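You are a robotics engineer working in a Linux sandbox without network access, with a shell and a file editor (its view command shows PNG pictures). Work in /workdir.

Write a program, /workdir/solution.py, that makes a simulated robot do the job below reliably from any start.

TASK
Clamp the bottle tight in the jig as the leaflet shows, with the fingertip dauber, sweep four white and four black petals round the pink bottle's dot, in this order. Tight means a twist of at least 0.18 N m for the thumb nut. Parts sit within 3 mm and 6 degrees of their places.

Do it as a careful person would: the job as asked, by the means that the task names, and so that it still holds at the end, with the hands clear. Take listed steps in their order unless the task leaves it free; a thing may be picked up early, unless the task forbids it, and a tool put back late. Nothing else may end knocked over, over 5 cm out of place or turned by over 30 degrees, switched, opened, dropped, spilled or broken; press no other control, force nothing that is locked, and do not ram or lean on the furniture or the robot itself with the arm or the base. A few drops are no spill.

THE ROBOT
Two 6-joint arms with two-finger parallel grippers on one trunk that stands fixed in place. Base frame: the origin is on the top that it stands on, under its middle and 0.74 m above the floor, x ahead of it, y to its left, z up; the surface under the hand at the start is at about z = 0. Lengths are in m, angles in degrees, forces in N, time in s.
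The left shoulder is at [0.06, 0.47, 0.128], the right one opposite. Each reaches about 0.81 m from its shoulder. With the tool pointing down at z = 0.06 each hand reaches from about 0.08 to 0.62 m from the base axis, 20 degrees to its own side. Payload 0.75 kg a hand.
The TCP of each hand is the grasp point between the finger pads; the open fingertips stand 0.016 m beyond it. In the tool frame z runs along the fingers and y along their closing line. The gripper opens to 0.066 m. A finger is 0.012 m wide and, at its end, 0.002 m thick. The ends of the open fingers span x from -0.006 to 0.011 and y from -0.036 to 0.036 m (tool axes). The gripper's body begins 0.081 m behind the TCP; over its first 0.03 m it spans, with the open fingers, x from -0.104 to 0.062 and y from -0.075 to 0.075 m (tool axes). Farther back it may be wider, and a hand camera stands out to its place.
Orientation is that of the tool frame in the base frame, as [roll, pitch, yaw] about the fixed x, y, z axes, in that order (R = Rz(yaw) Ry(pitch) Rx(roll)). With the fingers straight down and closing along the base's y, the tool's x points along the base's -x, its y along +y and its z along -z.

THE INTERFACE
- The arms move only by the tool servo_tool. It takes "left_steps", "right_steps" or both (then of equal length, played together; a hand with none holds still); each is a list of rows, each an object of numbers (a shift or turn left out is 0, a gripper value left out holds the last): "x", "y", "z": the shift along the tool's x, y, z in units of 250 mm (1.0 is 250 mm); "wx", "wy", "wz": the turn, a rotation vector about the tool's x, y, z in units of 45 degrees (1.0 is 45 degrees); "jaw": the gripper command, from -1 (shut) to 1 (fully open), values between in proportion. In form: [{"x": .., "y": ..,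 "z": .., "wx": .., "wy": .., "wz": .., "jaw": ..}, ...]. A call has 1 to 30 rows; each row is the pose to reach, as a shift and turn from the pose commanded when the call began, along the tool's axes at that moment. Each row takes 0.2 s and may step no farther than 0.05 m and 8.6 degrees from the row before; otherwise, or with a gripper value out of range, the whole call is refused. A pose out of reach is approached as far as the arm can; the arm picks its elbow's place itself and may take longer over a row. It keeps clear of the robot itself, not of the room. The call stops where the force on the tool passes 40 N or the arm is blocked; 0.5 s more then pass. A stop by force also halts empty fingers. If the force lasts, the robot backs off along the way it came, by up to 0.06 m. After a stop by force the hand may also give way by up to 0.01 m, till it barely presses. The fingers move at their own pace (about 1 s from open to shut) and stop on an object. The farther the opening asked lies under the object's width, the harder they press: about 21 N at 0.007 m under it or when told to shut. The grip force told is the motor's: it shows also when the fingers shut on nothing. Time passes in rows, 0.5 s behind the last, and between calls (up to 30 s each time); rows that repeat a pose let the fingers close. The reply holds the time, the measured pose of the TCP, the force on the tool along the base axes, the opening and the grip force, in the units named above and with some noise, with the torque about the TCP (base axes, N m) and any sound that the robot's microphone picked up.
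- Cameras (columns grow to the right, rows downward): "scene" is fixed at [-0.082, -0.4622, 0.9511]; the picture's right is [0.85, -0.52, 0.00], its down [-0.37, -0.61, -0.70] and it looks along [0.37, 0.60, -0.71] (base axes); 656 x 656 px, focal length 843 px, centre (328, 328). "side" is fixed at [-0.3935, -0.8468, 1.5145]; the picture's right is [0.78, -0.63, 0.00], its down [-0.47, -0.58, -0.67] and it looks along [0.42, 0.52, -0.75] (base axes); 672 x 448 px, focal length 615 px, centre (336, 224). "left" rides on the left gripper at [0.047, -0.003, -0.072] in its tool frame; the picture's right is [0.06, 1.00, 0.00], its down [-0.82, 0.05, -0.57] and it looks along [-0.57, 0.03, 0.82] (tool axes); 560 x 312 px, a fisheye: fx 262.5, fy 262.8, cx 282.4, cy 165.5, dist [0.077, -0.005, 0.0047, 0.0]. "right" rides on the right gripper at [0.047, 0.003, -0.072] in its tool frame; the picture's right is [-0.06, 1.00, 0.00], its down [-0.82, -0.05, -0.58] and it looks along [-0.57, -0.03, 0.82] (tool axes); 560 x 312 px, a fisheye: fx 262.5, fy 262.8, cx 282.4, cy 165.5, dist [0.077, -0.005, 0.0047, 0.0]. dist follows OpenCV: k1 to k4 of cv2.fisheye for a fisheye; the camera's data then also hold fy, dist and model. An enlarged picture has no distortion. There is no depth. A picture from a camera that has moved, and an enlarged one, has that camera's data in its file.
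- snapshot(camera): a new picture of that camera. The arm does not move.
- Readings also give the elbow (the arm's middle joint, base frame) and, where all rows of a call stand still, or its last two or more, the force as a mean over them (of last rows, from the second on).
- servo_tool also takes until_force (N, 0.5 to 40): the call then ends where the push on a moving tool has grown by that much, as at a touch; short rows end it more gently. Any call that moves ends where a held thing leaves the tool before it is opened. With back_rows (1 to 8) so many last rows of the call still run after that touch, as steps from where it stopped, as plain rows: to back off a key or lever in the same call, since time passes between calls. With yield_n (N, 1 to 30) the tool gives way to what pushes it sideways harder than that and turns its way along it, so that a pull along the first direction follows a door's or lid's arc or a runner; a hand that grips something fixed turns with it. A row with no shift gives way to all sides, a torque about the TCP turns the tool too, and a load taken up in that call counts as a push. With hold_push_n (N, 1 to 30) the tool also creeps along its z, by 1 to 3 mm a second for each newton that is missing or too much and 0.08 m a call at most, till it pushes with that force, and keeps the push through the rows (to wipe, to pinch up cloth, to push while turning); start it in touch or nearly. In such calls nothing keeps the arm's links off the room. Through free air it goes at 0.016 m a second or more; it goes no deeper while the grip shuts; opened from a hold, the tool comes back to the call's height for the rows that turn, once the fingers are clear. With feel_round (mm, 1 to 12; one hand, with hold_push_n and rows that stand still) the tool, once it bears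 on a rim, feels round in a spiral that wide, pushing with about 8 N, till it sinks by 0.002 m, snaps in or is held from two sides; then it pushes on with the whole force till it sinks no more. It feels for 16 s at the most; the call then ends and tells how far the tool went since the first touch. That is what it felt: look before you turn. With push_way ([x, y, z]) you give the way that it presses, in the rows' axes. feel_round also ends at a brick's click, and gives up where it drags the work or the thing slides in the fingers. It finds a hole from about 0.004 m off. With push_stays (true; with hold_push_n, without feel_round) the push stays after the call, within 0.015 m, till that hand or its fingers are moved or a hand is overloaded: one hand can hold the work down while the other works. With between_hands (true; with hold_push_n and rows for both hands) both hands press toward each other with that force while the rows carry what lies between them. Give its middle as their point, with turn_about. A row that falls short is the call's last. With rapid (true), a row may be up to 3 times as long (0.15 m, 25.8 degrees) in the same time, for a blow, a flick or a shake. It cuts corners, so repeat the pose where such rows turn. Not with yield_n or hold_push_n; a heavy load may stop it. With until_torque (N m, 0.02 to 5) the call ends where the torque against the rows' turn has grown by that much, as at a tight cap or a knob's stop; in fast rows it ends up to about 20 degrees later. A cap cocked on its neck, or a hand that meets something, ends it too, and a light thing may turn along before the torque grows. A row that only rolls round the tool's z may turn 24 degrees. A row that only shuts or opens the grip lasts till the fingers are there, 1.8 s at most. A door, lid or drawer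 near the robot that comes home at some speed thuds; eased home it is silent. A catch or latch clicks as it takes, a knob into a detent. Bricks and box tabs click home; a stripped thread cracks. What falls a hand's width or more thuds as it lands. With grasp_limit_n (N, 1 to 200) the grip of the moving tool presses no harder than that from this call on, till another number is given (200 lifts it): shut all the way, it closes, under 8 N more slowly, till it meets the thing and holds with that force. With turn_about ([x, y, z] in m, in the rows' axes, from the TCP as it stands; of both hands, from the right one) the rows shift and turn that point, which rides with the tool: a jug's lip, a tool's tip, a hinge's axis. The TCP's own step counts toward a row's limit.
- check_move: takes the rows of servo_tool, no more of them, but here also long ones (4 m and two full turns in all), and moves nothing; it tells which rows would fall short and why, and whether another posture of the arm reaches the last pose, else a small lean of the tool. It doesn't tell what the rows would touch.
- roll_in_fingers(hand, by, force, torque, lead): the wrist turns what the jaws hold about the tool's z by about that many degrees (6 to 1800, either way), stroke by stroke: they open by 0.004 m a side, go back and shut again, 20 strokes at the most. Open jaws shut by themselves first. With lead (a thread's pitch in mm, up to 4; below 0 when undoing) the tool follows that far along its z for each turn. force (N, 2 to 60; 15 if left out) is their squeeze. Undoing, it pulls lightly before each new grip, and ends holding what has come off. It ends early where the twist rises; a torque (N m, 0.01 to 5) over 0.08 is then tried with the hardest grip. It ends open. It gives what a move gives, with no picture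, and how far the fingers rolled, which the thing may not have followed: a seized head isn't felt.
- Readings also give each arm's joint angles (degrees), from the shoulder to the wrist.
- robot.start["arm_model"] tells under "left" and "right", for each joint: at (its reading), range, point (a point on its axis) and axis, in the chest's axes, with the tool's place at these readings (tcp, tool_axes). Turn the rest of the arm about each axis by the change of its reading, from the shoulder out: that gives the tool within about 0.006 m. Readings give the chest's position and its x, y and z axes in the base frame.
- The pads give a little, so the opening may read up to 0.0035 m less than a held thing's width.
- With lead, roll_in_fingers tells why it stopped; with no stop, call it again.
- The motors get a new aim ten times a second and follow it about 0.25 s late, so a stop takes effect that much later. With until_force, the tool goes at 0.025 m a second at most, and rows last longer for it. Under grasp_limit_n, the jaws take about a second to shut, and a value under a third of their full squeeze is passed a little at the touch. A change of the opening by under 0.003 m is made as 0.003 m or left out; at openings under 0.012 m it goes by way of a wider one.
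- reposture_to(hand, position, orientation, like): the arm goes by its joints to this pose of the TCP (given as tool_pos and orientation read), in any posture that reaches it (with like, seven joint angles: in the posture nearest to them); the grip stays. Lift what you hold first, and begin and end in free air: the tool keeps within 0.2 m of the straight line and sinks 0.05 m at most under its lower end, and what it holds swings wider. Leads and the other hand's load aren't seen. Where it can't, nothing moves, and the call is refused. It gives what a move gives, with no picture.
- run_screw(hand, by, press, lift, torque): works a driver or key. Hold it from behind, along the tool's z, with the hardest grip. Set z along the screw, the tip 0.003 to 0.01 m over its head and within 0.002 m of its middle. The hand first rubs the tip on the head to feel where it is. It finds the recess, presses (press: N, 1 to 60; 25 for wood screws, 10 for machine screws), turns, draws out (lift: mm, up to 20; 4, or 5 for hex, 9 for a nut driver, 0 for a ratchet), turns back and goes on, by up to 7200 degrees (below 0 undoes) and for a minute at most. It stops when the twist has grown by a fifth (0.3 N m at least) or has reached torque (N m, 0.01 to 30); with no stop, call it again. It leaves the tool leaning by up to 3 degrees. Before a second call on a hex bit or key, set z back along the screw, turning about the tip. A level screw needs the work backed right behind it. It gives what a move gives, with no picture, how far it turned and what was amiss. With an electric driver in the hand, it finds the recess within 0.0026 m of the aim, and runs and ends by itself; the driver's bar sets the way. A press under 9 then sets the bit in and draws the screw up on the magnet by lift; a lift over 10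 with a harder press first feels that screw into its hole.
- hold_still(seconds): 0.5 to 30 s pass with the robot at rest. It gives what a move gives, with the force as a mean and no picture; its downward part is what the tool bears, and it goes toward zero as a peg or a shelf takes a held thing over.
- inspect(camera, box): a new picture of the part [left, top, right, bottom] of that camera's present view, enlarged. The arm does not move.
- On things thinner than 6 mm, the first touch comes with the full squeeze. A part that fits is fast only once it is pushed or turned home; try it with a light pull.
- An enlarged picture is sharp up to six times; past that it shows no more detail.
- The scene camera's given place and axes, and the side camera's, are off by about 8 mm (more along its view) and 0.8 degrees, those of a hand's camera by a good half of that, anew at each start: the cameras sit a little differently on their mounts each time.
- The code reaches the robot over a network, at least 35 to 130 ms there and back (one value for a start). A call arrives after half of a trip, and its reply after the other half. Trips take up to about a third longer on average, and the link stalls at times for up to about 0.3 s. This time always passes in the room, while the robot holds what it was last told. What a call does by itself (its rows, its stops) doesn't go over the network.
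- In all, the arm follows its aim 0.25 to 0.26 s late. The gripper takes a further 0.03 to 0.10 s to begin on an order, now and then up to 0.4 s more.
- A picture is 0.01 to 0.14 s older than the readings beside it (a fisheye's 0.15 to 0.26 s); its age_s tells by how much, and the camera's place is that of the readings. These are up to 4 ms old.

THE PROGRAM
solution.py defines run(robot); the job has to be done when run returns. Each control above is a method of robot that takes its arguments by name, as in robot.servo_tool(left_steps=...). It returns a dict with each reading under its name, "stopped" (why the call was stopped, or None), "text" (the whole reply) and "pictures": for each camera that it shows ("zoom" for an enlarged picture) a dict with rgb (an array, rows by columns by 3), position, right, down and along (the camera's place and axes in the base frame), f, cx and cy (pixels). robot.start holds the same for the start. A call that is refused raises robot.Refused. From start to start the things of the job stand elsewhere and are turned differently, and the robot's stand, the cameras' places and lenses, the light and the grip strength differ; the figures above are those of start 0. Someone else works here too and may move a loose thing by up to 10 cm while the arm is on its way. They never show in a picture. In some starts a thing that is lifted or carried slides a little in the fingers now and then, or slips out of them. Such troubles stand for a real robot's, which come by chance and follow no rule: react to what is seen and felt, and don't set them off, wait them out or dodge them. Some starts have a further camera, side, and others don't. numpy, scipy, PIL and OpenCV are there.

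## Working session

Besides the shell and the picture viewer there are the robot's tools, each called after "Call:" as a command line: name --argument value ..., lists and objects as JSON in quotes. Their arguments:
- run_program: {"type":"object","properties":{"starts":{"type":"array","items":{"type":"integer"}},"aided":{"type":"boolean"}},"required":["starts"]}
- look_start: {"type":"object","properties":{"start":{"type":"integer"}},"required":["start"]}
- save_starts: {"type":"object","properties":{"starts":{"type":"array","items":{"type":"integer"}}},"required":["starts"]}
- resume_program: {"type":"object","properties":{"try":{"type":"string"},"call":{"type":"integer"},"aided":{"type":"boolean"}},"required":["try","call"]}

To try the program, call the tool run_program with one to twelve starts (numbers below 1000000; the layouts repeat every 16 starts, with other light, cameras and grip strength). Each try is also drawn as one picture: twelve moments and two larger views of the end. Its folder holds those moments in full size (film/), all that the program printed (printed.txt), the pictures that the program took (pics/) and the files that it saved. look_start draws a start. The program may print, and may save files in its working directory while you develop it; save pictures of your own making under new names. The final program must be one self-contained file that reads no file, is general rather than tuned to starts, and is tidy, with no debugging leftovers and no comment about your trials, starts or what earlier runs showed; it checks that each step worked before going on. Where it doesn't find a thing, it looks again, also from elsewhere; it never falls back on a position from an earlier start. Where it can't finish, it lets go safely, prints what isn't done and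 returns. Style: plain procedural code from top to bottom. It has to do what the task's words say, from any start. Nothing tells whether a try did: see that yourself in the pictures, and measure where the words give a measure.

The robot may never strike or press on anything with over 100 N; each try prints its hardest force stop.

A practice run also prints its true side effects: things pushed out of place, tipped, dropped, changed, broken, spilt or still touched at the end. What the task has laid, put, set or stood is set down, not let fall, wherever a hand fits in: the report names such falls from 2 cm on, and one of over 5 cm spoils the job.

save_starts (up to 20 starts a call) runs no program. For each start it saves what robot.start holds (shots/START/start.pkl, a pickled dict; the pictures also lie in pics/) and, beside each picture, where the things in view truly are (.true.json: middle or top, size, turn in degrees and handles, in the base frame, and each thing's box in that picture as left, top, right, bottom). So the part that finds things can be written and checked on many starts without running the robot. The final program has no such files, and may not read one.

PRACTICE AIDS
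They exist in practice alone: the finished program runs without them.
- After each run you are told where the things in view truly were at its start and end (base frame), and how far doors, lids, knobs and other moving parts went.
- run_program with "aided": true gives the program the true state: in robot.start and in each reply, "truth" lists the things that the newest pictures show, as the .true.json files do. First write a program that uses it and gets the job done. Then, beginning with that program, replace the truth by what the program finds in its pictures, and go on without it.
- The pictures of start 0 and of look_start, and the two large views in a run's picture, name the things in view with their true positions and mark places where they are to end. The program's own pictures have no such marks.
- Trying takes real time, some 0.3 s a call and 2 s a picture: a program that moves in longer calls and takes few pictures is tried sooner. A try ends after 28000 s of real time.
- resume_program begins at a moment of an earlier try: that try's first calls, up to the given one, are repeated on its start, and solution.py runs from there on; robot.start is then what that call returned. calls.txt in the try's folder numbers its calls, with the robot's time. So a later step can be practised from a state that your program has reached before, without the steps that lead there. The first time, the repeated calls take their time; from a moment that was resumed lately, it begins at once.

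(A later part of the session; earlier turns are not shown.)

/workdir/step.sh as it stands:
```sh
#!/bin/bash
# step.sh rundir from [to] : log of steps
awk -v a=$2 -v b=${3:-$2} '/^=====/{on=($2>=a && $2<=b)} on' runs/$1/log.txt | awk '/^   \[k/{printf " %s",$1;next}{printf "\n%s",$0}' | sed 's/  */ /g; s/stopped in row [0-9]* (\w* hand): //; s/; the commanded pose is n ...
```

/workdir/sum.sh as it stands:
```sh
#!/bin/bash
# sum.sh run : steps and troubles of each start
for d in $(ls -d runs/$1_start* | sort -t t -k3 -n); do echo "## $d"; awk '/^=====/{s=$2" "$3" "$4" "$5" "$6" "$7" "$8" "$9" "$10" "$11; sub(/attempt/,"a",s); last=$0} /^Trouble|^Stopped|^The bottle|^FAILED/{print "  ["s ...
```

Call:
run_program --starts '[54,45,55,176,107,159,164,106,104,116,161,60]'

```text
start 54: the program ran to its end; ended at 1676 s after 1295 calls; force stops 0; side effects: none; picture: runs/071_start54/film.png
truly, at the start (base frame, m): bottle saddle middle [0.435, 0.574, 0.023], turned -80.0 degrees; end stop middle [0.43, 0.485, 0.043], turned -90.0 degrees; bottle saddle middle [0.305, 0.396, 0.023], turned 165.0 degrees; end stop middle [0.43, 0.385, 0.043], turned -90.0 degrees; neck rest middle [0.223, 0.45, 0.037], turned -35.0 degrees; clamp bar middle [0.325, 0.564, 0.007], turned -82.0 degrees; pink bottle middle [0.43, 0.1, 0.04], turned 0.0 degrees; thumb nut middle [0.295, 0.502, 0.009], turned 156.0 degrees; thumb nut middle [0.109, 0.269, 0.009], turned 45.0 degrees; fingertip dauber middle [0.432, -0.125, 0.05], turned -90.0 degrees; drying rack middle [0.28, -0.285, 0.014], turned -90.0 degrees; drying rack leaflet middle [0.624, -0.335, 0.133], turned -90.0 degrees; resin palette middle [0.456, -0.229, 0.008], turned 98.0 degrees
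truly, at the end (base frame, m): bottle saddle middle [0.275, 0.095, 0.029], turned -90.0 degrees; end stop middle [0.275, -0.045, 0.045], turned -90.0 degrees; bottle saddle middle [0.275, 0.005, 0.029], turned 90.0 degrees; end stop middle [0.275, 0.264, 0.045], turned -90.0 degrees; neck rest middle [0.275, 0.199, 0.055], turned 90.0 degrees; clamp bar middle [0.275, 0.2, 0.099], turned -90.0 degrees; pink bottle middle [0.275, 0.111, 0.073], turned 0.0 degrees; thumb nut middle [0.239, 0.2, 0.115], turned 28.0 degrees; thumb nut middle [0.311, 0.2, 0.115], turned 94.0 degrees; fingertip dauber middle [0.429, -0.126, 0.05], turned -93.0 degrees; drying rack middle [0.28, -0.285, 0.014], turned -90.0 degrees; drying rack leaflet middle [0.624, -0.335, 0.133], turned -90.0 degrees; resin palette middle [0.459, -0.227, 0.008], turned 98.0 degrees

start 45: the program ran to its end; ended at 1671 s after 1272 calls; force stops 0; side effects: none; picture: runs/071_start45/film.png
truly, at the start (base frame, m): bottle saddle middle [0.11, 0.187, 0.023], turned 165.0 degrees; end stop middle [0.43, 0.485, 0.043], turned -90.0 degrees; bottle saddle middle [0.357, 0.26, 0.023], turned -4.0 degrees; end stop middle [0.43, 0.385, 0.043], turned -90.0 degrees; neck rest middle [0.228, 0.434, 0.037], turned -103.0 degrees; clamp bar middle [0.27, 0.537, 0.007], turned 31.0 degrees; pink bottle middle [0.43, 0.1, 0.04], turned 0.0 degrees; thumb nut middle [0.494, 0.538, 0.009], turned -174.0 degrees; thumb nut middle [0.453, 0.289, 0.009], turned 67.0 degrees; fingertip dauber middle [0.432, -0.125, 0.05], turned -90.0 degrees; drying rack middle [0.28, -0.285, 0.014], turned -90.0 degrees; resin palette middle [0.417, -0.27, 0.008], turned 94.0 degrees; drying rack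 leaflet middle [0.624, -0.335, 0.133], turned -90.0 degrees
truly, at the end (base frame, m): bottle saddle middle [0.275, 0.005, 0.029], turned -90.0 degrees; end stop middle [0.275, -0.044, 0.045], turned -90.0 degrees; bottle saddle middle [0.275, 0.095, 0.029], turned 90.0 degrees; end stop middle [0.275, 0.264, 0.045], turned -90.0 degrees; neck rest middle [0.275, 0.2, 0.055], turned -90.0 degrees; clamp bar middle [0.275, 0.201, 0.099], turned 90.0 degrees; pink bottle middle [0.275, 0.11, 0.073], turned 0.0 degrees; thumb nut middle [0.311, 0.2, 0.115], turned -174.0 degrees; thumb nut middle [0.239, 0.2, 0.115], turned 81.0 degrees; fingertip dauber middle [0.429, -0.126, 0.05], turned -92.0 degrees; drying rack middle [0.28, -0.285, 0.014], turned -90.0 degrees; resin palette middle [0.42, -0.266, 0.008], turned 94.0 degrees; drying rack leaflet middle [0.624, -0.335, 0.133], turned -90.0 degrees

start 55: the program ran to its end; ended at 1669 s after 1295 calls; force stops 0; side effects: none; picture: runs/071_start55/film.png
truly, at the start (base frame, m): bottle saddle middle [0.32, 0.441, 0.023], turned 58.0 degrees; end stop middle [0.43, 0.485, 0.043], turned -90.0 degrees; bottle saddle middle [0.219, 0.518, 0.023], turned 6.0 degrees; end stop middle [0.43, 0.385, 0.043], turned -90.0 degrees; neck rest middle [0.122, 0.347, 0.037], turned 133.0 degrees; clamp bar middle [0.502, 0.534, 0.007], turned -178.0 degrees; pink bottle middle [0.43, 0.1, 0.04], turned 0.0 degrees; thumb nut middle [0.22, 0.357, 0.009], turned -105.0 degrees; thumb nut middle [0.167, 0.181, 0.009], turned 65.0 degrees; fingertip dauber middle [0.432, -0.125, 0.05], turned -90.0 degrees; drying rack middle [0.28, -0.285, 0.014], turned -90.0 degrees; jig leaflet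 middle [0.632, 0.143, 0.133], turned -90.0 degrees; drying rack leaflet middle [0.624, -0.335, 0.133], turned -90.0 degrees; resin palette middle [0.462, -0.232, 0.008], turned 90.0 degrees
truly, at the end (base frame, m): bottle saddle middle [0.275, 0.005, 0.029], turned 90.0 degrees; end stop middle [0.275, -0.044, 0.045], turned -90.0 degrees; bottle saddle middle [0.275, 0.095, 0.029], turned -90.0 degrees; end stop middle [0.275, 0.264, 0.045], turned -90.0 degrees; neck rest middle [0.275, 0.2, 0.055], turned 90.0 degrees; clamp bar middle [0.276, 0.199, 0.099], turned -90.0 degrees; pink bottle middle [0.275, 0.111, 0.073], turned 0.0 degrees; thumb nut middle [0.239, 0.2, 0.115], turned -175.0 degrees; thumb nut middle [0.311, 0.2, 0.115], turned 155.0 degrees; fingertip dauber middle [0.432, -0.124, 0.05], turned -91.0 degrees; drying rack middle [0.28, -0.285, 0.014], turned -90.0 degrees; jig leaflet middle [0.632, 0.143, 0.133], turned -90.0 degrees; drying rack leaflet middle [0.624, -0.335, 0.133], turned -90.0 degrees; resin palette middle [0.465, -0.23, 0.008], turned 90.0 degrees

start 176: the program ran to its end; ended at 1845 s after 1462 calls; force stops 0; side effects: none; picture: runs/071_start176/film.png
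truly, at the start (base frame, m): bottle saddle middle [0.499, 0.213, 0.023], turned 6.0 degrees; end stop middle [0.43, 0.485, 0.043], turned -90.0 degrees; bottle saddle middle [0.304, 0.399, 0.023], turned 152.0 degrees; end stop middle [0.43, 0.385, 0.043], turned -90.0 degrees; neck rest middle [0.177, 0.31, 0.037], turned -140.0 degrees; clamp bar middle [0.203, 0.471, 0.007], turned 158.0 degrees; pink bottle middle [0.43, 0.1, 0.04], turned 0.0 degrees; thumb nut middle [0.361, 0.246, 0.009], turned -58.0 degrees; thumb nut middle [0.463, 0.581, 0.009], turned -14.0 degrees; fingertip dauber middle [0.432, -0.125, 0.05], turned -90.0 degrees; drying rack middle [0.28, -0.285, 0.014], turned -90.0 degrees; resin palette middle [0.445, -0.273, 0.008], turned 82.0 degrees; drying rack leaflet middle [0.624, -0.335, 0.133], turned -90.0 degrees
truly, at the end (base frame, m): bottle saddle middle [0.275, 0.095, 0.029], turned 90.0 degrees; end stop middle [0.275, -0.045, 0.045], turned -90.0 degrees; bottle saddle middle [0.275, 0.005, 0.029], turned 90.0 degrees; end stop middle [0.275, 0.264, 0.045], turned -90.0 degrees; neck rest middle [0.275, 0.2, 0.055], turned -91.0 degrees; clamp bar middle [0.276, 0.2, 0.099], turned -90.0 degrees; pink bottle middle [0.275, 0.111, 0.073], turned 0.0 degrees; thumb nut middle [0.239, 0.2, 0.115], turned -116.0 degrees; thumb nut middle [0.311, 0.2, 0.115], turned 10.0 degrees; fingertip dauber middle [0.429, -0.127, 0.05], turned -91.0 degrees; drying rack middle [0.28, -0.285, 0.014], turned -90.0 degrees; resin palette middle [0.451, -0.269, 0.008], turned 82.0 degrees; drying rack leaflet middle [0.624, -0.335, 0.133], turned -90.0 degrees

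start 107: the program ran to its end; ended at 1700 s after 1382 calls; force stops 0; side effects: none; picture: runs/071_start107/film.png
truly, at the start (base frame, m): bottle saddle middle [0.509, 0.554, 0.023], turned -126.0 degrees; end stop middle [0.43, 0.485, 0.043], turned -90.0 degrees; bottle saddle middle [0.276, 0.453, 0.023], turned 148.0 degrees; end stop middle [0.43, 0.385, 0.043], turned -90.0 degrees; neck rest middle [0.33, 0.314, 0.037], turned 25.0 degrees; clamp bar middle [0.08, 0.225, 0.007], turned -15.0 degrees; pink bottle middle [0.43, 0.1, 0.04], turned 0.0 degrees; thumb nut middle [0.418, 0.275, 0.009], turned 76.0 degrees; thumb nut middle [0.212, 0.525, 0.009], turned 169.0 degrees; fingertip dauber middle [0.432, -0.125, 0.05], turned -90.0 degrees; drying rack middle [0.28, -0.285, 0.014], turned -90.0 degrees; resin palette middle [0.447, -0.266, 0.008], turned 112.0 degrees; drying rack leaflet middle [0.624, -0.335, 0.133], turned -90.0 degrees; jig leaflet middle [0.625, 0.119, 0.133], turned -92.0 degrees
truly, at the end (base frame, m): bottle saddle middle [0.275, 0.095, 0.029], turned 90.0 degrees; end stop middle [0.275, -0.046, 0.045], turned -90.0 degrees; bottle saddle middle [0.275, 0.005, 0.029], turned 90.0 degrees; end stop middle [0.275, 0.264, 0.045], turned -90.0 degrees; neck rest middle [0.275, 0.2, 0.055], turned 90.0 degrees; clamp bar middle [0.274, 0.199, 0.099], turned 90.0 degrees; pink bottle middle [0.275, 0.11, 0.073], turned 0.0 degrees; thumb nut middle [0.311, 0.2, 0.115], turned 103.0 degrees; thumb nut middle [0.239, 0.2, 0.115], turned 47.0 degrees; fingertip dauber middle [0.428, -0.127, 0.05], turned -91.0 degrees; drying rack middle [0.28, -0.285, 0.014], turned -90.0 degrees; resin palette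 middle [0.452, -0.263, 0.008], turned 111.0 degrees; drying rack leaflet middle [0.624, -0.335, 0.133], turned -90.0 degrees; jig leaflet middle [0.625, 0.119, 0.133], turned -92.0 degrees

start 159: the program ran to its end; ended at 1629 s after 1309 calls; force stops 0; side effects: none; picture: runs/071_start159/film.png
truly, at the start (base frame, m): bottle saddle middle [0.345, 0.256, 0.023], turned 168.0 degrees; end stop middle [0.43, 0.485, 0.043], turned -90.0 degrees; bottle saddle middle [0.457, 0.28, 0.023], turned 78.0 degrees; end stop middle [0.43, 0.385, 0.043], turned -90.0 degrees; neck rest middle [0.331, 0.415, 0.037], turned 21.0 degrees; clamp bar middle [0.282, 0.515, 0.007], turned -75.0 degrees; pink bottle middle [0.43, 0.1, 0.04], turned 0.0 degrees; thumb nut middle [0.142, 0.289, 0.009], turned 105.0 degrees; thumb nut middle [0.246, 0.407, 0.009], turned 159.0 degrees; fingertip dauber middle [0.432, -0.125, 0.05], turned -90.0 degrees; drying rack middle [0.28, -0.285, 0.014], turned -90.0 degrees; resin palette middle [0.451, -0.26, 0.008], turned 92.0 degrees; drying rack leaflet middle [0.624, -0.335, 0.133], turned -90.0 degrees
truly, at the end (base frame, m): bottle saddle middle [0.275, 0.095, 0.029], turned -90.0 degrees; end stop middle [0.275, -0.045, 0.045], turned -90.0 degrees; bottle saddle middle [0.275, 0.005, 0.029], turned 90.0 degrees; end stop middle [0.275, 0.265, 0.045], turned -90.0 degrees; neck rest middle [0.274, 0.2, 0.055], turned 90.0 degrees; clamp bar middle [0.275, 0.2, 0.099], turned -90.0 degrees; pink bottle middle [0.275, 0.109, 0.073], turned 0.0 degrees; thumb nut middle [0.311, 0.2, 0.115], turned 138.0 degrees; thumb nut middle [0.239, 0.2, 0.115], turned 80.0 degrees; fingertip dauber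 middle [0.43, -0.123, 0.05], turned -90.0 degrees; drying rack middle [0.28, -0.285, 0.014], turned -90.0 degrees; resin palette middle [0.454, -0.258, 0.008], turned 92.0 degrees; drying rack leaflet middle [0.624, -0.335, 0.133], turned -90.0 degrees

start 164: the program ran to its end; ended at 1985 s after 1491 calls; force stops 1, the hardest at 45 N; side effects: none; picture: runs/071_start164/film.png
truly, at the start (base frame, m): bottle saddle middle [0.3, 0.547, 0.023], turned 85.0 degrees; end stop middle [0.43, 0.485, 0.043], turned -90.0 degrees; bottle saddle middle [0.339, 0.398, 0.023], turned -89.0 degrees; end stop middle [0.43, 0.385, 0.043], turned -90.0 degrees; neck rest middle [0.199, 0.275, 0.037], turned -33.0 degrees; clamp bar middle [0.213, 0.516, 0.007], turned 153.0 degrees; pink bottle middle [0.43, 0.1, 0.04], turned 0.0 degrees; thumb nut middle [0.337, 0.442, 0.009], turned -75.0 degrees; thumb nut middle [0.153, 0.356, 0.009], turned -85.0 degrees; fingertip dauber middle [0.432, -0.125, 0.05], turned -90.0 degrees; drying rack middle [0.28, -0.285, 0.014], turned -90.0 degrees; resin palette middle [0.426, -0.295, 0.008], turned 81.0 degrees; drying rack leaflet middle [0.624, -0.335, 0.133], turned -90.0 degrees; jig leaflet middle [0.623, 0.153, 0.133], turned -87.0 degrees
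truly, at the end (base frame, m): bottle saddle middle [0.275, 0.095, 0.029], turned 90.0 degrees; end stop middle [0.275, -0.045, 0.045], turned -90.0 degrees; bottle saddle middle [0.275, 0.005, 0.029], turned -90.0 degrees; end stop middle [0.275, 0.264, 0.045], turned -90.0 degrees; neck rest middle [0.275, 0.199, 0.055], turned 90.0 degrees; clamp bar middle [0.276, 0.2, 0.099], turned -90.0 degrees; pink bottle middle [0.275, 0.11, 0.073], turned 0.0 degrees; thumb nut middle [0.239, 0.2, 0.115], turned -117.0 degrees; thumb nut middle [0.311, 0.2, 0.115], turned -110.0 degrees; fingertip dauber middle [0.432, -0.124, 0.05], turned -91.0 degrees; drying rack middle [0.28, -0.285, 0.014], turned -90.0 degrees; resin palette middle [0.429, -0.292, 0.008], turned 82.0 degrees; drying rack leaflet middle [0.624, -0.335, 0.133], turned -90.0 degrees

start 106: the program ran to its end; ended at 1972 s after 1547 calls; force stops 0; side effects: none; picture: runs/071_start106/film.png
truly, at the start (base frame, m): bottle saddle middle [0.312, 0.414, 0.023], turned 21.0 degrees; end stop middle [0.43, 0.485, 0.043], turned -90.0 degrees; bottle saddle middle [0.146, 0.332, 0.023], turned -2.0 degrees; end stop middle [0.43, 0.385, 0.043], turned -90.0 degrees; neck rest middle [0.37, 0.556, 0.037], turned -18.0 degrees; clamp bar middle [0.455, 0.57, 0.007], turned -131.0 degrees; pink bottle middle [0.43, 0.1, 0.04], turned 0.0 degrees; thumb nut middle [0.243, 0.563, 0.009], turned 66.0 degrees; thumb nut middle [0.3, 0.337, 0.009], turned 48.0 degrees; fingertip dauber middle [0.432, -0.125, 0.05], turned -90.0 degrees; drying rack middle [0.28, -0.285, 0.014], turned -90.0 degrees; resin palette middle [0.433, -0.262, 0.008], turned 104.0 degrees; drying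 rack leaflet middle [0.624, -0.335, 0.133], turned -90.0 degrees
truly, at the end (base frame, m): bottle saddle middle [0.275, 0.005, 0.029], turned 90.0 degrees; end stop middle [0.275, -0.045, 0.045], turned -90.0 degrees; bottle saddle middle [0.275, 0.095, 0.029], turned 90.0 degrees; end stop middle [0.275, 0.264, 0.045], turned -90.0 degrees; neck rest middle [0.275, 0.199, 0.055], turned -90.0 degrees; clamp bar middle [0.275, 0.199, 0.099], turned 90.0 degrees; pink bottle middle [0.275, 0.109, 0.073], turned 0.0 degrees; thumb nut middle [0.311, 0.2, 0.115], turned 42.0 degrees; thumb nut middle [0.239, 0.2, 0.115], turned 0.0 degrees; fingertip dauber middle [0.429, -0.127, 0.05], turned -92.0 degrees; drying rack middle [0.28, -0.285, 0.014], turned -90.0 degrees; resin palette middle [0.439, -0.258, 0.008], turned 104.0 degrees; drying rack leaflet middle [0.624, -0.335, 0.133], turned -90.0 degrees

start 104: the program ran to its end; ended at 1925 s after 1532 calls; force stops 0; side effects: none; picture: runs/071_start104/film.png
truly, at the start (base frame, m): bottle saddle middle [0.156, 0.187, 0.023], turned -94.0 degrees; end stop middle [0.43, 0.485, 0.043], turned -90.0 degrees; bottle saddle middle [0.477, 0.555, 0.023], turned -106.0 degrees; end stop middle [0.43, 0.385, 0.043], turned -90.0 degrees; neck rest middle [0.292, 0.385, 0.037], turned -86.0 degrees; clamp bar middle [0.29, 0.554, 0.007], turned -53.0 degrees; pink bottle middle [0.43, 0.1, 0.04], turned 0.0 degrees; thumb nut middle [0.078, 0.33, 0.009], turned -169.0 degrees; thumb nut middle [0.351, 0.058, 0.009], turned -117.0 degrees; fingertip dauber middle [0.432, -0.125, 0.05], turned -90.0 degrees; drying rack middle [0.28, -0.285, 0.014], turned -90.0 degrees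; resin palette middle [0.429, -0.293, 0.008], turned 75.0 degrees; drying rack leaflet middle [0.624, -0.335, 0.133], turned -90.0 degrees; jig leaflet middle [0.609, 0.132, 0.133], turned -89.0 degrees
truly, at the end (base frame, m): bottle saddle middle [0.275, 0.005, 0.029], turned -90.0 degrees; end stop middle [0.275, -0.045, 0.045], turned -90.0 degrees; bottle saddle middle [0.275, 0.095, 0.029], turned 90.0 degrees; end stop middle [0.275, 0.264, 0.045], turned -90.0 degrees; neck rest middle [0.275, 0.201, 0.055], turned -90.0 degrees; clamp bar middle [0.275, 0.201, 0.099], turned -90.0 degrees; pink bottle middle [0.275, 0.11, 0.073], turned 0.0 degrees; thumb nut middle [0.311, 0.2, 0.115], turned -153.0 degrees; thumb nut middle [0.239, 0.2, 0.115], turned -26.0 degrees; fingertip dauber middle [0.431, -0.124, 0.05], turned -92.0 degrees; drying rack middle [0.28, -0.285, 0.014], turned -90.0 degrees; resin palette middle [0.436, -0.289, 0.008], turned 74.0 degrees; drying rack leaflet middle [0.624, -0.335, 0.133], turned -90.0 degrees; jig leaflet middle [0.609, 0.132, 0.133], turned -89.0 degrees

start 116: the program ran to its end; ended at 1864 s after 1459 calls; force stops 1, the hardest at 47 N; side effects: none; picture: runs/071_start116/film.png
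truly, at the start (base frame, m): bottle saddle middle [0.3, 0.547, 0.023], turned 85.0 degrees; end stop middle [0.43, 0.485, 0.043], turned -90.0 degrees; bottle saddle middle [0.339, 0.398, 0.023], turned -89.0 degrees; end stop middle [0.43, 0.385, 0.043], turned -90.0 degrees; neck rest middle [0.199, 0.275, 0.037], turned -33.0 degrees; clamp bar middle [0.213, 0.516, 0.007], turned 153.0 degrees; pink bottle middle [0.43, 0.1, 0.04], turned 0.0 degrees; thumb nut middle [0.337, 0.442, 0.009], turned -75.0 degrees; thumb nut middle [0.153, 0.356, 0.009], turned -85.0 degrees; fingertip dauber middle [0.432, -0.125, 0.05], turned -90.0 degrees; drying rack middle [0.28, -0.285, 0.014], turned -90.0 degrees; resin palette middle [0.426, -0.295, 0.008], turned 81.0 degrees; drying rack leaflet middle [0.624, -0.335, 0.133], turned -90.0 degrees
truly, at the end (base frame, m): bottle saddle middle [0.275, 0.095, 0.029], turned -90.0 degrees; end stop middle [0.275, -0.044, 0.045], turned -90.0 degrees; bottle saddle middle [0.275, 0.005, 0.029], turned -90.0 degrees; end stop middle [0.275, 0.264, 0.045], turned -90.0 degrees; neck rest middle [0.276, 0.199, 0.055], turned 90.0 degrees; clamp bar middle [0.274, 0.201, 0.099], turned -90.0 degrees; pink bottle middle [0.275, 0.111, 0.073], turned 0.0 degrees; thumb nut middle [0.239, 0.2, 0.115], turned -175.0 degrees; thumb nut middle [0.311, 0.2, 0.115], turned -103.0 degrees; fingertip dauber middle [0.432, -0.125, 0.05], turned -89.0 degrees; drying rack middle [0.28, -0.285, 0.014], turned -90.0 degrees; resin palette middle [0.429, -0.292, 0.008], turned 81.0 degrees; drying rack leaflet middle [0.624, -0.335, 0.133], turned -90.0 degrees

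start 161: the program ran to its end; ended at 1921 s after 1457 calls; force stops 0; side effects: none; picture: runs/071_start161/film.png
truly, at the start (base frame, m): bottle saddle middle [0.369, 0.304, 0.023], turned 68.0 degrees; end stop middle [0.43, 0.485, 0.043], turned -90.0 degrees; bottle saddle middle [0.31, 0.461, 0.023], turned -38.0 degrees; end stop middle [0.43, 0.385, 0.043], turned -90.0 degrees; neck rest middle [0.462, 0.56, 0.037], turned -70.0 degrees; clamp bar middle [0.126, 0.354, 0.007], turned 116.0 degrees; pink bottle middle [0.43, 0.1, 0.04], turned 0.0 degrees; thumb nut middle [0.347, 0.161, 0.009], turned 160.0 degrees; thumb nut middle [0.326, 0.555, 0.009], turned -57.0 degrees; fingertip dauber middle [0.432, -0.125, 0.05], turned -90.0 degrees; drying rack middle [0.28, -0.285, 0.014], turned -90.0 degrees; resin palette middle [0.461, -0.279, 0.008], turned 85.0 degrees; drying rack leaflet middle [0.624, -0.335, 0.133], turned -90.0 degrees
truly, at the end (base frame, m): bottle saddle middle [0.275, 0.005, 0.029], turned 90.0 degrees; end stop middle [0.275, -0.045, 0.045], turned 90.0 degrees; bottle saddle middle [0.275, 0.095, 0.029], turned -90.0 degrees; end stop middle [0.275, 0.264, 0.045], turned -90.0 degrees; neck rest middle [0.275, 0.2, 0.055], turned -90.0 degrees; clamp bar middle [0.276, 0.2, 0.099], turned -90.0 degrees; pink bottle middle [0.275, 0.11, 0.073], turned 0.0 degrees; thumb nut middle [0.311, 0.2, 0.115], turned 46.0 degrees; thumb nut middle [0.239, 0.2, 0.115], turned -67.0 degrees; fingertip dauber middle [0.43, -0.127, 0.05], turned -93.0 degrees; drying rack middle [0.28, -0.285, 0.014], turned -90.0 degrees; resin palette middle [0.465, -0.276, 0.008], turned 85.0 degrees; drying rack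 leaflet middle [0.624, -0.335, 0.133], turned -90.0 degrees

start 60: the program ran to its end; ended at 1735 s after 1349 calls; force stops 0; side effects: none; picture: runs/071_start60/film.png
truly, at the start (base frame, m): bottle saddle middle [0.423, 0.564, 0.023], turned -116.0 degrees; end stop middle [0.43, 0.485, 0.043], turned -90.0 degrees; bottle saddle middle [0.259, 0.381, 0.023], turned -17.0 degrees; end stop middle [0.43, 0.385, 0.043], turned -90.0 degrees; neck rest middle [0.351, 0.299, 0.037], turned -112.0 degrees; clamp bar middle [0.316, 0.535, 0.007], turned -94.0 degrees; pink bottle middle [0.43, 0.1, 0.04], turned 0.0 degrees; thumb nut middle [0.258, 0.476, 0.009], turned 143.0 degrees; thumb nut middle [0.354, 0.102, 0.009], turned -43.0 degrees; fingertip dauber middle [0.432, -0.125, 0.05], turned -90.0 degrees; drying rack middle [0.28, -0.285, 0.014], turned -90.0 degrees; resin palette middle [0.424, -0.28, 0.008], turned 89.0 degrees; drying rack leaflet middle [0.624, -0.335, 0.133], turned -90.0 degrees
truly, at the end (base frame, m): bottle saddle middle [0.275, 0.095, 0.029], turned -90.0 degrees; end stop middle [0.275, -0.046, 0.045], turned -90.0 degrees; bottle saddle middle [0.275, 0.005, 0.029], turned 90.0 degrees; end stop middle [0.275, 0.264, 0.045], turned -90.0 degrees; neck rest middle [0.275, 0.2, 0.055], turned -90.0 degrees; clamp bar middle [0.275, 0.2, 0.099], turned -90.0 degrees; pink bottle middle [0.275, 0.11, 0.073], turned 0.0 degrees; thumb nut middle [0.239, 0.2, 0.115], turned 95.0 degrees; thumb nut middle [0.311, 0.2, 0.115], turned 2.0 degrees; fingertip dauber middle [0.429, -0.126, 0.05], turned -91.0 degrees; drying rack middle [0.28, -0.285, 0.014], turned -90.0 degrees; resin palette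 middle [0.428, -0.275, 0.008], turned 89.0 degrees; drying rack leaflet middle [0.624, -0.335, 0.133], turned -90.0 degrees
```

```bash
cd /workdir; ls runs | tail -15; ./sum.sh 071
```

```text
065_start57
065_start58
065_start59
071_start104
071_start106
071_start107
071_start116
071_start159
071_start161
071_start164
071_start176
071_start45
071_start54
071_start55
071_start60
## runs/071_start45
  [30 go_home a 0 call 1271 t 1666.0  ] The bottle is clamped and the petals are painted.
  ===== END call 1272 t 1671.2
## runs/071_start54
  [30 go_home a 0 call 1294 t 1670.1  ] The bottle is clamped and the petals are painted.
  ===== END call 1295 t 1675.8
## runs/071_start55
  [30 go_home a 0 call 1294 t 1663.9  ] The bottle is clamped and the petals are painted.
  ===== END call 1295 t 1669.2
## runs/071_start60
  [30 go_home a 0 call 1348 t 1729.6  ] The bottle is clamped and the petals are painted.
  ===== END call 1349 t 1734.9
## runs/071_start104
  [14 fit_part thumb nut (-36, 90, 113) 10 a 0] Trouble: the thumb nut does not sit right
  [31 go_home a 0 call 1531 t 1918.4  ] The bottle is clamped and the petals are painted.
  ===== END call 1532 t 1925.2
## runs/071_start106
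  [9 fit_part end stop (0, -154, 6.0) 12 a 0] Trouble: the end stop does not sit right
  [33 go_home a 0 call 1546 t 1967.0  ] The bottle is clamped and the petals are painted.
  ===== END call 1547 t 1972.4
## runs/071_start107
  [30 go_home a 0 call 1381 t 1694.3  ] The bottle is clamped and the petals are painted.
  ===== END call 1382 t 1699.5
## runs/071_start116
  [17 fasten a 0 call 756 t 1046.5  ] Trouble: the left arm stopped in row 2 (left hand): the force on the tool passed its limit at 47 N (the readings are from after the stop)
  [32 go_home a 0 call 1458 t 1859.1  ] The bottle is clamped and the petals are painted.
  ===== END call 1459 t 1864.2
## runs/071_start159
  [30 go_home a 0 call 1308 t 1622.8  ] The bottle is clamped and the petals are painted.
  ===== END call 1309 t 1628.7
## runs/071_start161
  [9 fit_part end stop (0, -154, 6.0) 12 a 0] Trouble: the end stop has turned in the fingers
  [11 fit_part end stop (0, 154, 6.0) 12 a 0] Trouble: the end stop does not sit right
  [32 go_home a 0 call 1456 t 1915.6  ] The bottle is clamped and the petals are painted.
  ===== END call 1457 t 1920.8
## runs/071_start164
  [10 fit_part end stop (0, 154, 6.0) 12 a 0] Trouble: the end stop does not go into its place
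  [18 fasten a 0 call 846 t 1197.4  ] Trouble: the left arm stopped in row 2 (left hand): the force on the tool passed its limit at 45 N (the readings are from after the stop)
  [32 go_home a 0 call 1490 t 1979.5  ] The bottle is clamped and the petals are painted.
  ===== END call 1491 t 1985.0
## runs/071_start176
  [30 go_home a 0 call 1461 t 1839.2  ] The bottle is clamped and the petals are painted.
  ===== END call 1462 t 1844.5
```

```bash
cd /workdir && ./step.sh 071_start116 16 18 | head -90; echo ......; ./step.sh 071_start164 17 19 | head -70
```

```text
===== 16 fit_part thumb nut (36, 90, 113) 10 attempt 0 call 696 t 980.0
grasp [-122.48 245.96 147.9 ] 2.2 0 (0, 10, 0)
way with 2 vias; gaps [20. 20. 17.68 4.69]
thumb nut match 0.94 of 90 [ 0.14 -0.33 0.91 -0.01 0.09 0. ] thumb nut tinge 1.00 [k114]
thumb nut match 0.91 of 88 [-0.07 -0.01 -0.52 0.03 0.06 -0. ] thumb nut tinge 1.00 [k115]
settled [-0.71 -0.62 0.07 -0. 0.3 0.4 ]
closed 26.7 21.0
 located 0.84 of 79
 located 0.84 of 83
load match 0.84 of 79 [-0.53 -0.38 0.55 0.03 1.2 0.02] thumb nut tinge 1.00 [k116]
 located 0.85 of 81
 located 0.85 of 82
load match 0.85 of 81 [-0.01 -0.09 -0.05 0.25 -1.48 0.05] thumb nut tinge 1.00 [k117]
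hold 0.11999272369112901 [ 0.18 0. -0.98] [ 1.9 0.1 21.66]
way with 2 vias; gaps [14.66 20. 20. 20. ]
 located 0.84 of 79
 located 0.86 of 76
load match 0.84 of 79 [-0.05 -0.19 0.05 -0.16 -0.38 -0.02] thumb nut tinge 1.00 [k118]
jig match 0.99 of 82 [-0.09 0.16 -0.9 0.11 -0.12 -0.04] [k119]
hold 0.1209140244652923 [ 0.19 0. -0.98] [ 1.81 -0.08 21.7 ]
 located 0.86 of 78
 located 0.90 of 82
load match 0.90 of 82 [-0.09 0.22 -0.13 -2.61 -1.92 -0.11] thumb nut tinge 1.00 [k120]
jig match 0.99 of 78 [-0.14 -0. 0.35 0.07 -0.03 0.04] [k121]
eased [-0.21 -0.4 1.16 0.02 0.19 -0.22] [ 1.8 0.9 10.1]
 located 0.84 of 82
 located 0.87 of 82
load match 0.84 of 82 [-0.27 0.03 0.01 0.01 -1.78 0.01] thumb nut tinge 1.00 [k122]
jig match 0.98 of 88 [-0.15 0.12 0.24 -0.03 0.04 -0.02] [k123]
seen [-0.74 -0.54 0.86 -0. 1.93 -0.13]
jig match 0.96 of 130 [ 0.13 -0.16 -0.1 -0. 0.07 -0.06]
thumb nut match 0.97 of 89 [-0.09 -0.48 2.23 -0.03 0.37 0. ] thumb nut tinge 1.00 [k124]
SEATED thumb nut [-0.09 -0.48 2.23 -0.03 0.37 0. ]
===== 17 fasten attempt 0 call 756 t 1046.5
jig match 0.99 of 92 [-0.11 0.05 -0.67 0.18 0.1 -0.07]
thumb nut match 0.92 of 91 [-0.12 -0.03 -1.26 -0.01 0.07 -0. ] thumb nut tinge 1.00 [k125]
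thumb nut match 1.00 of 90 [ 0.27 -0.29 -0.22 -0.02 0.26 0. ] thumb nut tinge 1.00 [k126]
stroke to -159.5 None 112.78470604132664 1062.9
thumb nut match 0.96 of 90 [-0.25 0.21 0.14 0.08 0.15 0. ] thumb nut tinge 1.00 [k127]
stroke to -159.5 None 111.72362014774605 1075.5
thumb nut match 0.99 of 91 [ 0.3 0.09 -0.62 0.04 0.1 0. ] thumb nut tinge 1.00 [k128]
stroke to -159.2 None 110.40735156984798 1088.6
thumb nut match 0.99 of 90 [-0.18 -0.46 -0.18 -0.01 0.01 -0. ] thumb nut tinge 1.00 [k129]
stroke to -160.0 None 109.2356850014249 1102.1
thumb nut match 0.97 of 91 [-0.25 0.4 0.12 -0.02 0.08 -0. ] thumb nut tinge 1.00 [k130]
stroke to -159.7 None 108.167260256292 1118.1
thumb nut match 0.98 of 90 [ 0.35 -0.05 -0.35 -0.01 0.08 -0. ] thumb nut tinge 1.00 [k131]
stroke to -159.6 None 106.93938422432993 1132.2
thumb nut match 0.92 of 87 [ 0.05 0.08 0.14 -0.05 0.1 -0. ] thumb nut tinge 1.00 [k132]
Trouble: the left arm the force on the tool passed its limit at 47 N (the readings are from after the stop)
jig match 0.94 of 178 [-0.66 0.64 0.28 0.13 -0.04 0. ]
jig match 0.83 of 214 [-0.26 0.05 0.04 -0.05 -0.03 -0.01]
jig match 0.97 of 135 [ 0.04 -0.1 -0.47 0.05 -0.08 -0.08]
jig match 0.90 of 89 [ 0.1 -0.09 -0.35 0.03 -0.01 0.04]
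jig match 0.96 of 192 [-0.14 0.15 -0.82 0. -0.01 0.02]
jig match 1.00 of 118 [ 0.08 0.07 -1.26 0.13 -0.08 0. ]
jig match 0.97 of 114 [ 0.08 -1.48 1.74 -0.17 -0.16 -0.15]
jig match 0.98 of 193 [-0.43 0.53 -0.14 0.08 0.09 -0.05]
jig match 0.98 of 52 [ 0.02 -0.09 -0.02 0.06 0.08 -0.02]
jig match 0.96 of 89 [-0.24 -0.14 -0.01 0.08 0.03 -0. ]
===== 18 fasten attempt 1 call 838 t 1175.7
jig match 0.97 of 87 [-0.12 -0.02 -0.14 -0.02 -0.04 0.01]
thumb nut match 0.88 of 90 [-0.73 -0.08 -0.59 -0.04 -0.02 -0. ] thumb nut tinge 1.00 [k133]
thumb nut match 0.96 of 90 [ 0.62 -0.14 0.1 -0. 0.16 0. ] thumb nut tinge 1.00 [k134]
stroke to -75.0 the torque grew by the amount asked 105.62377442982363 1196.6
thumb nut match 0.84 of 91 [-0.56 0.43 0.24 -0.05 0.02 -0. ] thumb nut tinge 1.00 [k135]
twists [0. 0.33 0.37]

......

===== 17 fit_part thumb nut (36, 90, 113) 10 attempt 0 call 801 t 1142.2
grasp [-122.74 245.71 153.83] 2.3 0 (0, 10, 0)
way with 2 vias; gaps [20. 20. 16.92 9.69]
thumb nut match 0.97 of 89 [ 0. -0.41 0.79 -0.03 0.11 0. ] thumb nut tinge 1.00 [k122]
thumb nut match 0.89 of 88 [-0.25 0.02 -0.36 -0.04 0.06 0. ] thumb nut tinge 1.00 [k123]
settled [-0.24 -0.09 -1.08 0.03 -0.08 0.07]
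closed 25.9 27.1
 located 0.77 of 74
 located 0.68 of 57
load match 0.77 of 74 [-1.08 0.07 1.45 0.13 -1.06 0.02] thumb nut tinge 1.00 [k124]
load match 0.91 of 79 [ 0.27 -0.16 -0.34 -0.25 -0.88 -0.03] thumb nut tinge 1.00 [k125]
hold 0.1175707224856211 [ 0.21 -0. -0.98] [ 1.09 0.04 23.34]
way with 2 vias; gaps [13.26 20. 20. 20. ]
load match 0.87 of 79 [ 0.11 -0.1 0.03 -0.35 0.42 -0.06] thumb nut tinge 1.00 [k126]
jig match 0.99 of 85 [-0.15 0.03 -0.55 0.19 -0.05 -0.01] [k127]
hold 0.12068110760224783 [ 0.2 -0.01 -0.98] [ 1.26 -0.01 23.39]
load match 0.90 of 78 [ 0.02 -0. -0.07 -0.29 0.13 -0.06] thumb nut tinge 1.00 [k128]
jig match 1.00 of 81 [ 0.05 0.24 -0.3 0.02 0.06 0.01] [k129]
eased [-0.12 -0.35 0.23 0.04 -0.02 0.06] [ 0.7 0.2 10.2]
 located 0.74 of 78
 located 0.75 of 56
load match 0.74 of 78 [-0.33 0.34 -0.04 -0.06 -3.43 -0.04] thumb nut tinge 1.00 [k130]
jig match 0.97 of 75 [-0.09 -0.09 0.07 -0.04 -0.05 0.06] [k131]
seen [-1.04 -0.62 0.19 -0.05 3.47 0.06]
jig match 0.99 of 112 [ 0.05 0.14 0.26 0.07 0.05 -0.08]
thumb nut match 0.95 of 87 [-0.24 -0.45 1.34 -0.04 0.17 0. ] thumb nut tinge 1.00 [k132]
SEATED thumb nut [-0.24 -0.45 1.34 -0.04 0.17 0. ]
===== 18 fasten attempt 0 call 846 t 1197.4
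way with 0 vias; gaps [18.04 20. ]
jig match 0.99 of 94 [-0.21 0.12 -0.82 0.16 0.16 -0.07]
thumb nut match 0.93 of 90 [ 0.03 -0.08 -0.75 -0.02 0.12 0. ] thumb nut tinge 1.00 [k133]
thumb nut match 0.96 of 90 [ 0.23 -0.06 0.43 0.01 0.24 0. ] thumb nut tinge 1.00 [k134]
stroke to -159.8 None 112.62596522157338 1220.7
thumb nut match 0.96 of 90 [-0. -0.21 0.16 -0.06 0.22 -0. ] thumb nut tinge 1.00 [k135]
stroke to -159.3 None 111.57228566977685 1234.9
thumb nut match 0.94 of 90 [-0.14 0.01 0.19 0.06 0.14 0. ] thumb nut tinge 1.00 [k136]
stroke to -159.8 None 110.5242443604485 1247.2
thumb nut match 0.97 of 91 [-0.18 0.39 0.1 -0.01 0.08 -0. ] thumb nut tinge 1.00 [k137]
stroke to -159.1 None 109.45090123218921 1263.1
thumb nut match 0.96 of 90 [ 0.39 -0.23 -0.33 0.02 0.02 0. ] thumb nut tinge 1.00 [k138]
stroke to -159.2 None 108.23093225696297 1275.6
thumb nut match 0.96 of 90 [-0.24 -0.04 0.24 -0.05 0.1 -0. ] thumb nut tinge 1.00 [k139]
stroke to -159.3 None 107.20270615111399 1294.0
thumb nut match 0.90 of 87 [ 0.23 0.01 0.05 -0.11 -0. -0. ] thumb nut tinge 1.00 [k140]
Trouble: the left arm the force on the tool passed its limit at 45 N (the readings are from after the stop)
way with 1 vias; gaps [ 6.48 20. 20. ]
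jig match 0.98 of 188 [-0.86 0.91 0.5 0.18 0.05 -0.04]
jig match 0.85 of 221 [-0.35 -0.08 0.05 0.07 -0. -0.12]
jig match 0.97 of 139 [-0.06 -0.16 -0.24 0.05 -0.03 -0.15]
jig match 0.89 of 61 [ 0.01 -0.04 -0.57 0.07 -0.05 -0.07]
jig match 0.96 of 164 [ 0.09 0.09 -1.03 0.02 0.05 -0.07]
jig match 0.98 of 115 [ 0.36 0.15 -1.23 0.17 0.01 -0.13]
jig match 0.96 of 81 [ 0.11 0.01 0.09 0.01 0.01 -0.03]
jig match 0.97 of 178 [-0.26 0.25 -0.06 0.15 0.16 -0.1 ]
jig match 1.00 of 48 [ 0.06 -0.16 -0.15 0.19 0.13 0.06]
jig match 1.00 of 83 [-0.19 -0.19 -0.07 0.13 0.07 0.07]
===== 19 fasten attempt 1 call 937 t 1339.8
jig match 0.97 of 89 [-0.18 -0.1 -0.2 -0.03 -0.06 0.14]
thumb nut match 0.96 of 90 [-0.61 0.45 -0.84 -0.17 0.11 -0. ] thumb nut tinge 1.00 [k141]
thumb nut match 0.95 of 91 [ 0.42 -0.51 0.3 -0.04 0.09 -0. ] thumb nut tinge 1.00 [k142]
stroke to -81.5 the torque grew by the amount asked 105.64659146004877 1368.0
thumb nut match 0.80 of 90 [-0.53 0.28 -0.04 -0.03 -0.02 -0. ] thumb nut tinge 1.00 [k143]
twists [0. 0.34 0.4 ]
```

```bash
cd /workdir && ls runs/071_start116 | head -50; cat dev_hooks.py | head -120; awk '$1>=795 && $1<=816' runs/071_start116/calls.txt
```

```text
calls.txt
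film
film.png
k001_part.jpg
k002_part.jpg
k003_load.jpg
k004_load.jpg
k005_load.jpg
k006_load.jpg
k007_both.jpg
k008_load.jpg
k009_both.jpg
k010_load.jpg
k011_both.jpg
k012_part.jpg
k013_part.jpg
k014_part.jpg
k015_load.jpg
k016_load.jpg
k017_load.jpg
k018_both.jpg
k019_load.jpg
k020_both.jpg
k021_load.jpg
k022_both.jpg
k023_part.jpg
k024_part.jpg
k025_part.jpg
k026_load.jpg
k027_load.jpg
k028_load.jpg
k029_both.jpg
k030_load.jpg
k031_both.jpg
k032_load.jpg
k033_both.jpg
k034_part.jpg
k035_part.jpg
k036_part.jpg
k037_load.jpg
k038_load.jpg
k039_load.jpg
k040_both.jpg
k041_load.jpg
k042_both.jpg
k043_load.jpg
k044_both.jpg
k045_load.jpg
k046_both.jpg
k047_load.jpg

import pickle
np.set_printoptions(precision=2,suppress=True,linewidth=200)
TRACE=[];RECORDS=[];KEPT=[0]
import builtins,os
def print(*a,flush=True):
    if os.getcwd()=='/workdir': return builtins.print(*a,flush=True)
    with open('log.txt','a') as f: builtins.print(*a,file=f)
def debug(*a): print(*a)
def show(v): return np.r_[v[:3]/MM,v[3:]/DEG]
def gap(A,B): return show(to_vector(inv(A)@B))
def draw(view,camera,things,blockers=(),scale=2,col=(255,0,0)):
    im=cv2.resize(view['rgb'],None,fx=scale,fy=scale,interpolation=cv2.INTER_CUBIC)
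    for t in things:
        e=visible_edges(view,camera,t,list(things)+list(blockers))
        if not len(e): continue
        px,n=traces(view,inv(camera)@t['pose'],e)
        o,s=nearest_steps(view,px,n,2,t["shape"].get("tint"))
        for p,oo,ss in zip((px+0.5)*scale-0.5,o,s):
            cv2.circle(im,(int(round(p[0]*16)),int(round(p[1]*16))),12,(0,255,0) if abs(oo)<1.2 and ss>0.055 else col,-1,cv2.LINE_AA,4)
    return im
def keep(name,view,camera,things,blockers=()):
    KEPT[0]+=1
    cv2.imwrite('k%03d_%s.jpg'%(KEPT[0],name),draw(view,camera,things,blockers,2 if view.get('model')=='fisheye' else 1)[...,::-1])
    print('   [k%03d]'%KEPT[0])
def record(name,arm,view,**more):
    RECORDS.append(dict(name=name,side=arm['side'],view={k:x for k,x in view.items() if k not in("image","tones","open","blockers")},tool=hand_pose(arm),mount=arm['mount'],angles=arm['angles'],read=arm['read'],opening=arm['opening'],errors=arm['errors'],**more))
def dump():
    pickle.dump(RECORDS,open('records.pkl','wb'));np.savetxt('trace.txt',np.array(TRACE),'%.2f')
class Counter:
    def __init__(s,r): s.r=r; s.n=0; s.start=r.start; s.Refused=r.Refused
    def __getattr__(s,k):
        f=getattr(s.r,k)
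        def g(**kw):
            s.n+=1; return f(**kw)
        return g
def save_state(name,robot,**state):
    def strip(o):
        return {k:(None if k in('robot','reply') else v) for k,v in o.items()} if isinstance(o,dict) and 'robot' in o else o
    pickle.dump({'n':robot.n,**{k:strip(v) for k,v in state.items()}},open('state_%s.pkl'%name,'wb'))
    print('STATE',name,'after call',robot.n,flush=True)
def load_state(path,robot):
    st=pickle.load(open(path,'rb'));kinds={k['name']:k for k in(SADDLE,STOP,REST,BOTTLE,BAR,NUT,HOLDER,HANDLE)}
    robot.n=st.get('n',273)
    for v in st.values():
        if isinstance(v,dict) and 'robot' in v: v['robot']=robot;note(v,robot.hold_still(seconds=0.5))
    for p in st['room']['parts']:
        p['kind']=kinds.get(p['kind']['name'],p['kind']);p['shape']=p['kind']['shape']
    return st
def refresh(room):
    room['jig']['shape']=jig_shape()
    for f in room['fixtures']+room['walls']: f['shape'].setdefault('tint',None)
STATE={}
def mark(step,arguments,attempt):
    robot=STATE['robot'];k=STATE['k']=STATE.get('k',0)+1
    name=step.__name__+''.join(' '+(a['name'] if isinstance(a,dict) and 'name' in a else str(a) if isinstance(a,(str,int,float)) or (isinstance(a,tuple) and not isinstance(a[0],tuple)) else '') for a in arguments)
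    print('=====',k,name,'attempt',attempt,'call',robot.n,'t',max(STATE[s]['reply']['t'] for s in('left','right')))
    def strip(o): return {k:(None if k in('robot','reply') else v) for k,v in o.items()}
    pickle.dump({'n':robot.n,'left':strip(STATE['left']),'right':strip(STATE['right']),'room':STATE['room']},open('state_%02d.pkl'%k,'wb'))
def finish(robot):
    print('===== END call',robot.n,'t',max(STATE[s]['reply']['t'] for s in('left','right')));dump()
def resume(robot,path):
    robot=Counter(robot);st=pickle.load(open(path,'rb'))
    kinds={(k['name'],len(k['skin'])):k for k in(SADDLE,STOP,REST,BOTTLE,BAR,NUT,HOLDER,HANDLE,DAUBER)}
    robot.n=st['n']
    for s in('left','right'): st[s]['robot']=robot
    reply=robot.hold_still(seconds=0.5)
    for s in('left','right'): note(st[s],reply)
    for p in st['room']['parts']:
        p['kind']=kinds.get((p['kind']['name'],len(p['kind']['skin'])),NUT);p['shape']=p['kind']['shape']
    for t in [st['room']['jig']]: t.setdefault('doubt',np.zeros((6,6)))
    STATE.update(robot=robot,left=st['left'],right=st['right'],room=st['room'])
    return robot,st['left'],st['right'],st['room']
795 1108.6 s servo_tool
796 1109.4 s servo_tool
797 1110.2 s servo_tool
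798 1110.9 s servo_tool
799 1111.7 s servo_tool
800 1113.0 s servo_tool
801 1118.1 s servo_tool
802 1119.7 s servo_tool
803 1123.0 s servo_tool
804 1123.1 s snapshot
805 1124.2 s servo_tool
806 1125.0 s servo_tool
807 1125.7 s servo_tool
808 1126.9 s servo_tool
809 1132.2 s servo_tool
810 1134.4 s servo_tool
811 1137.8 s servo_tool
812 1137.8 s snapshot
813 1139.3 s servo_tool
814 1140.8 s hold_still
815 1142.2 s servo_tool
816 1144.0 s servo_tool
```

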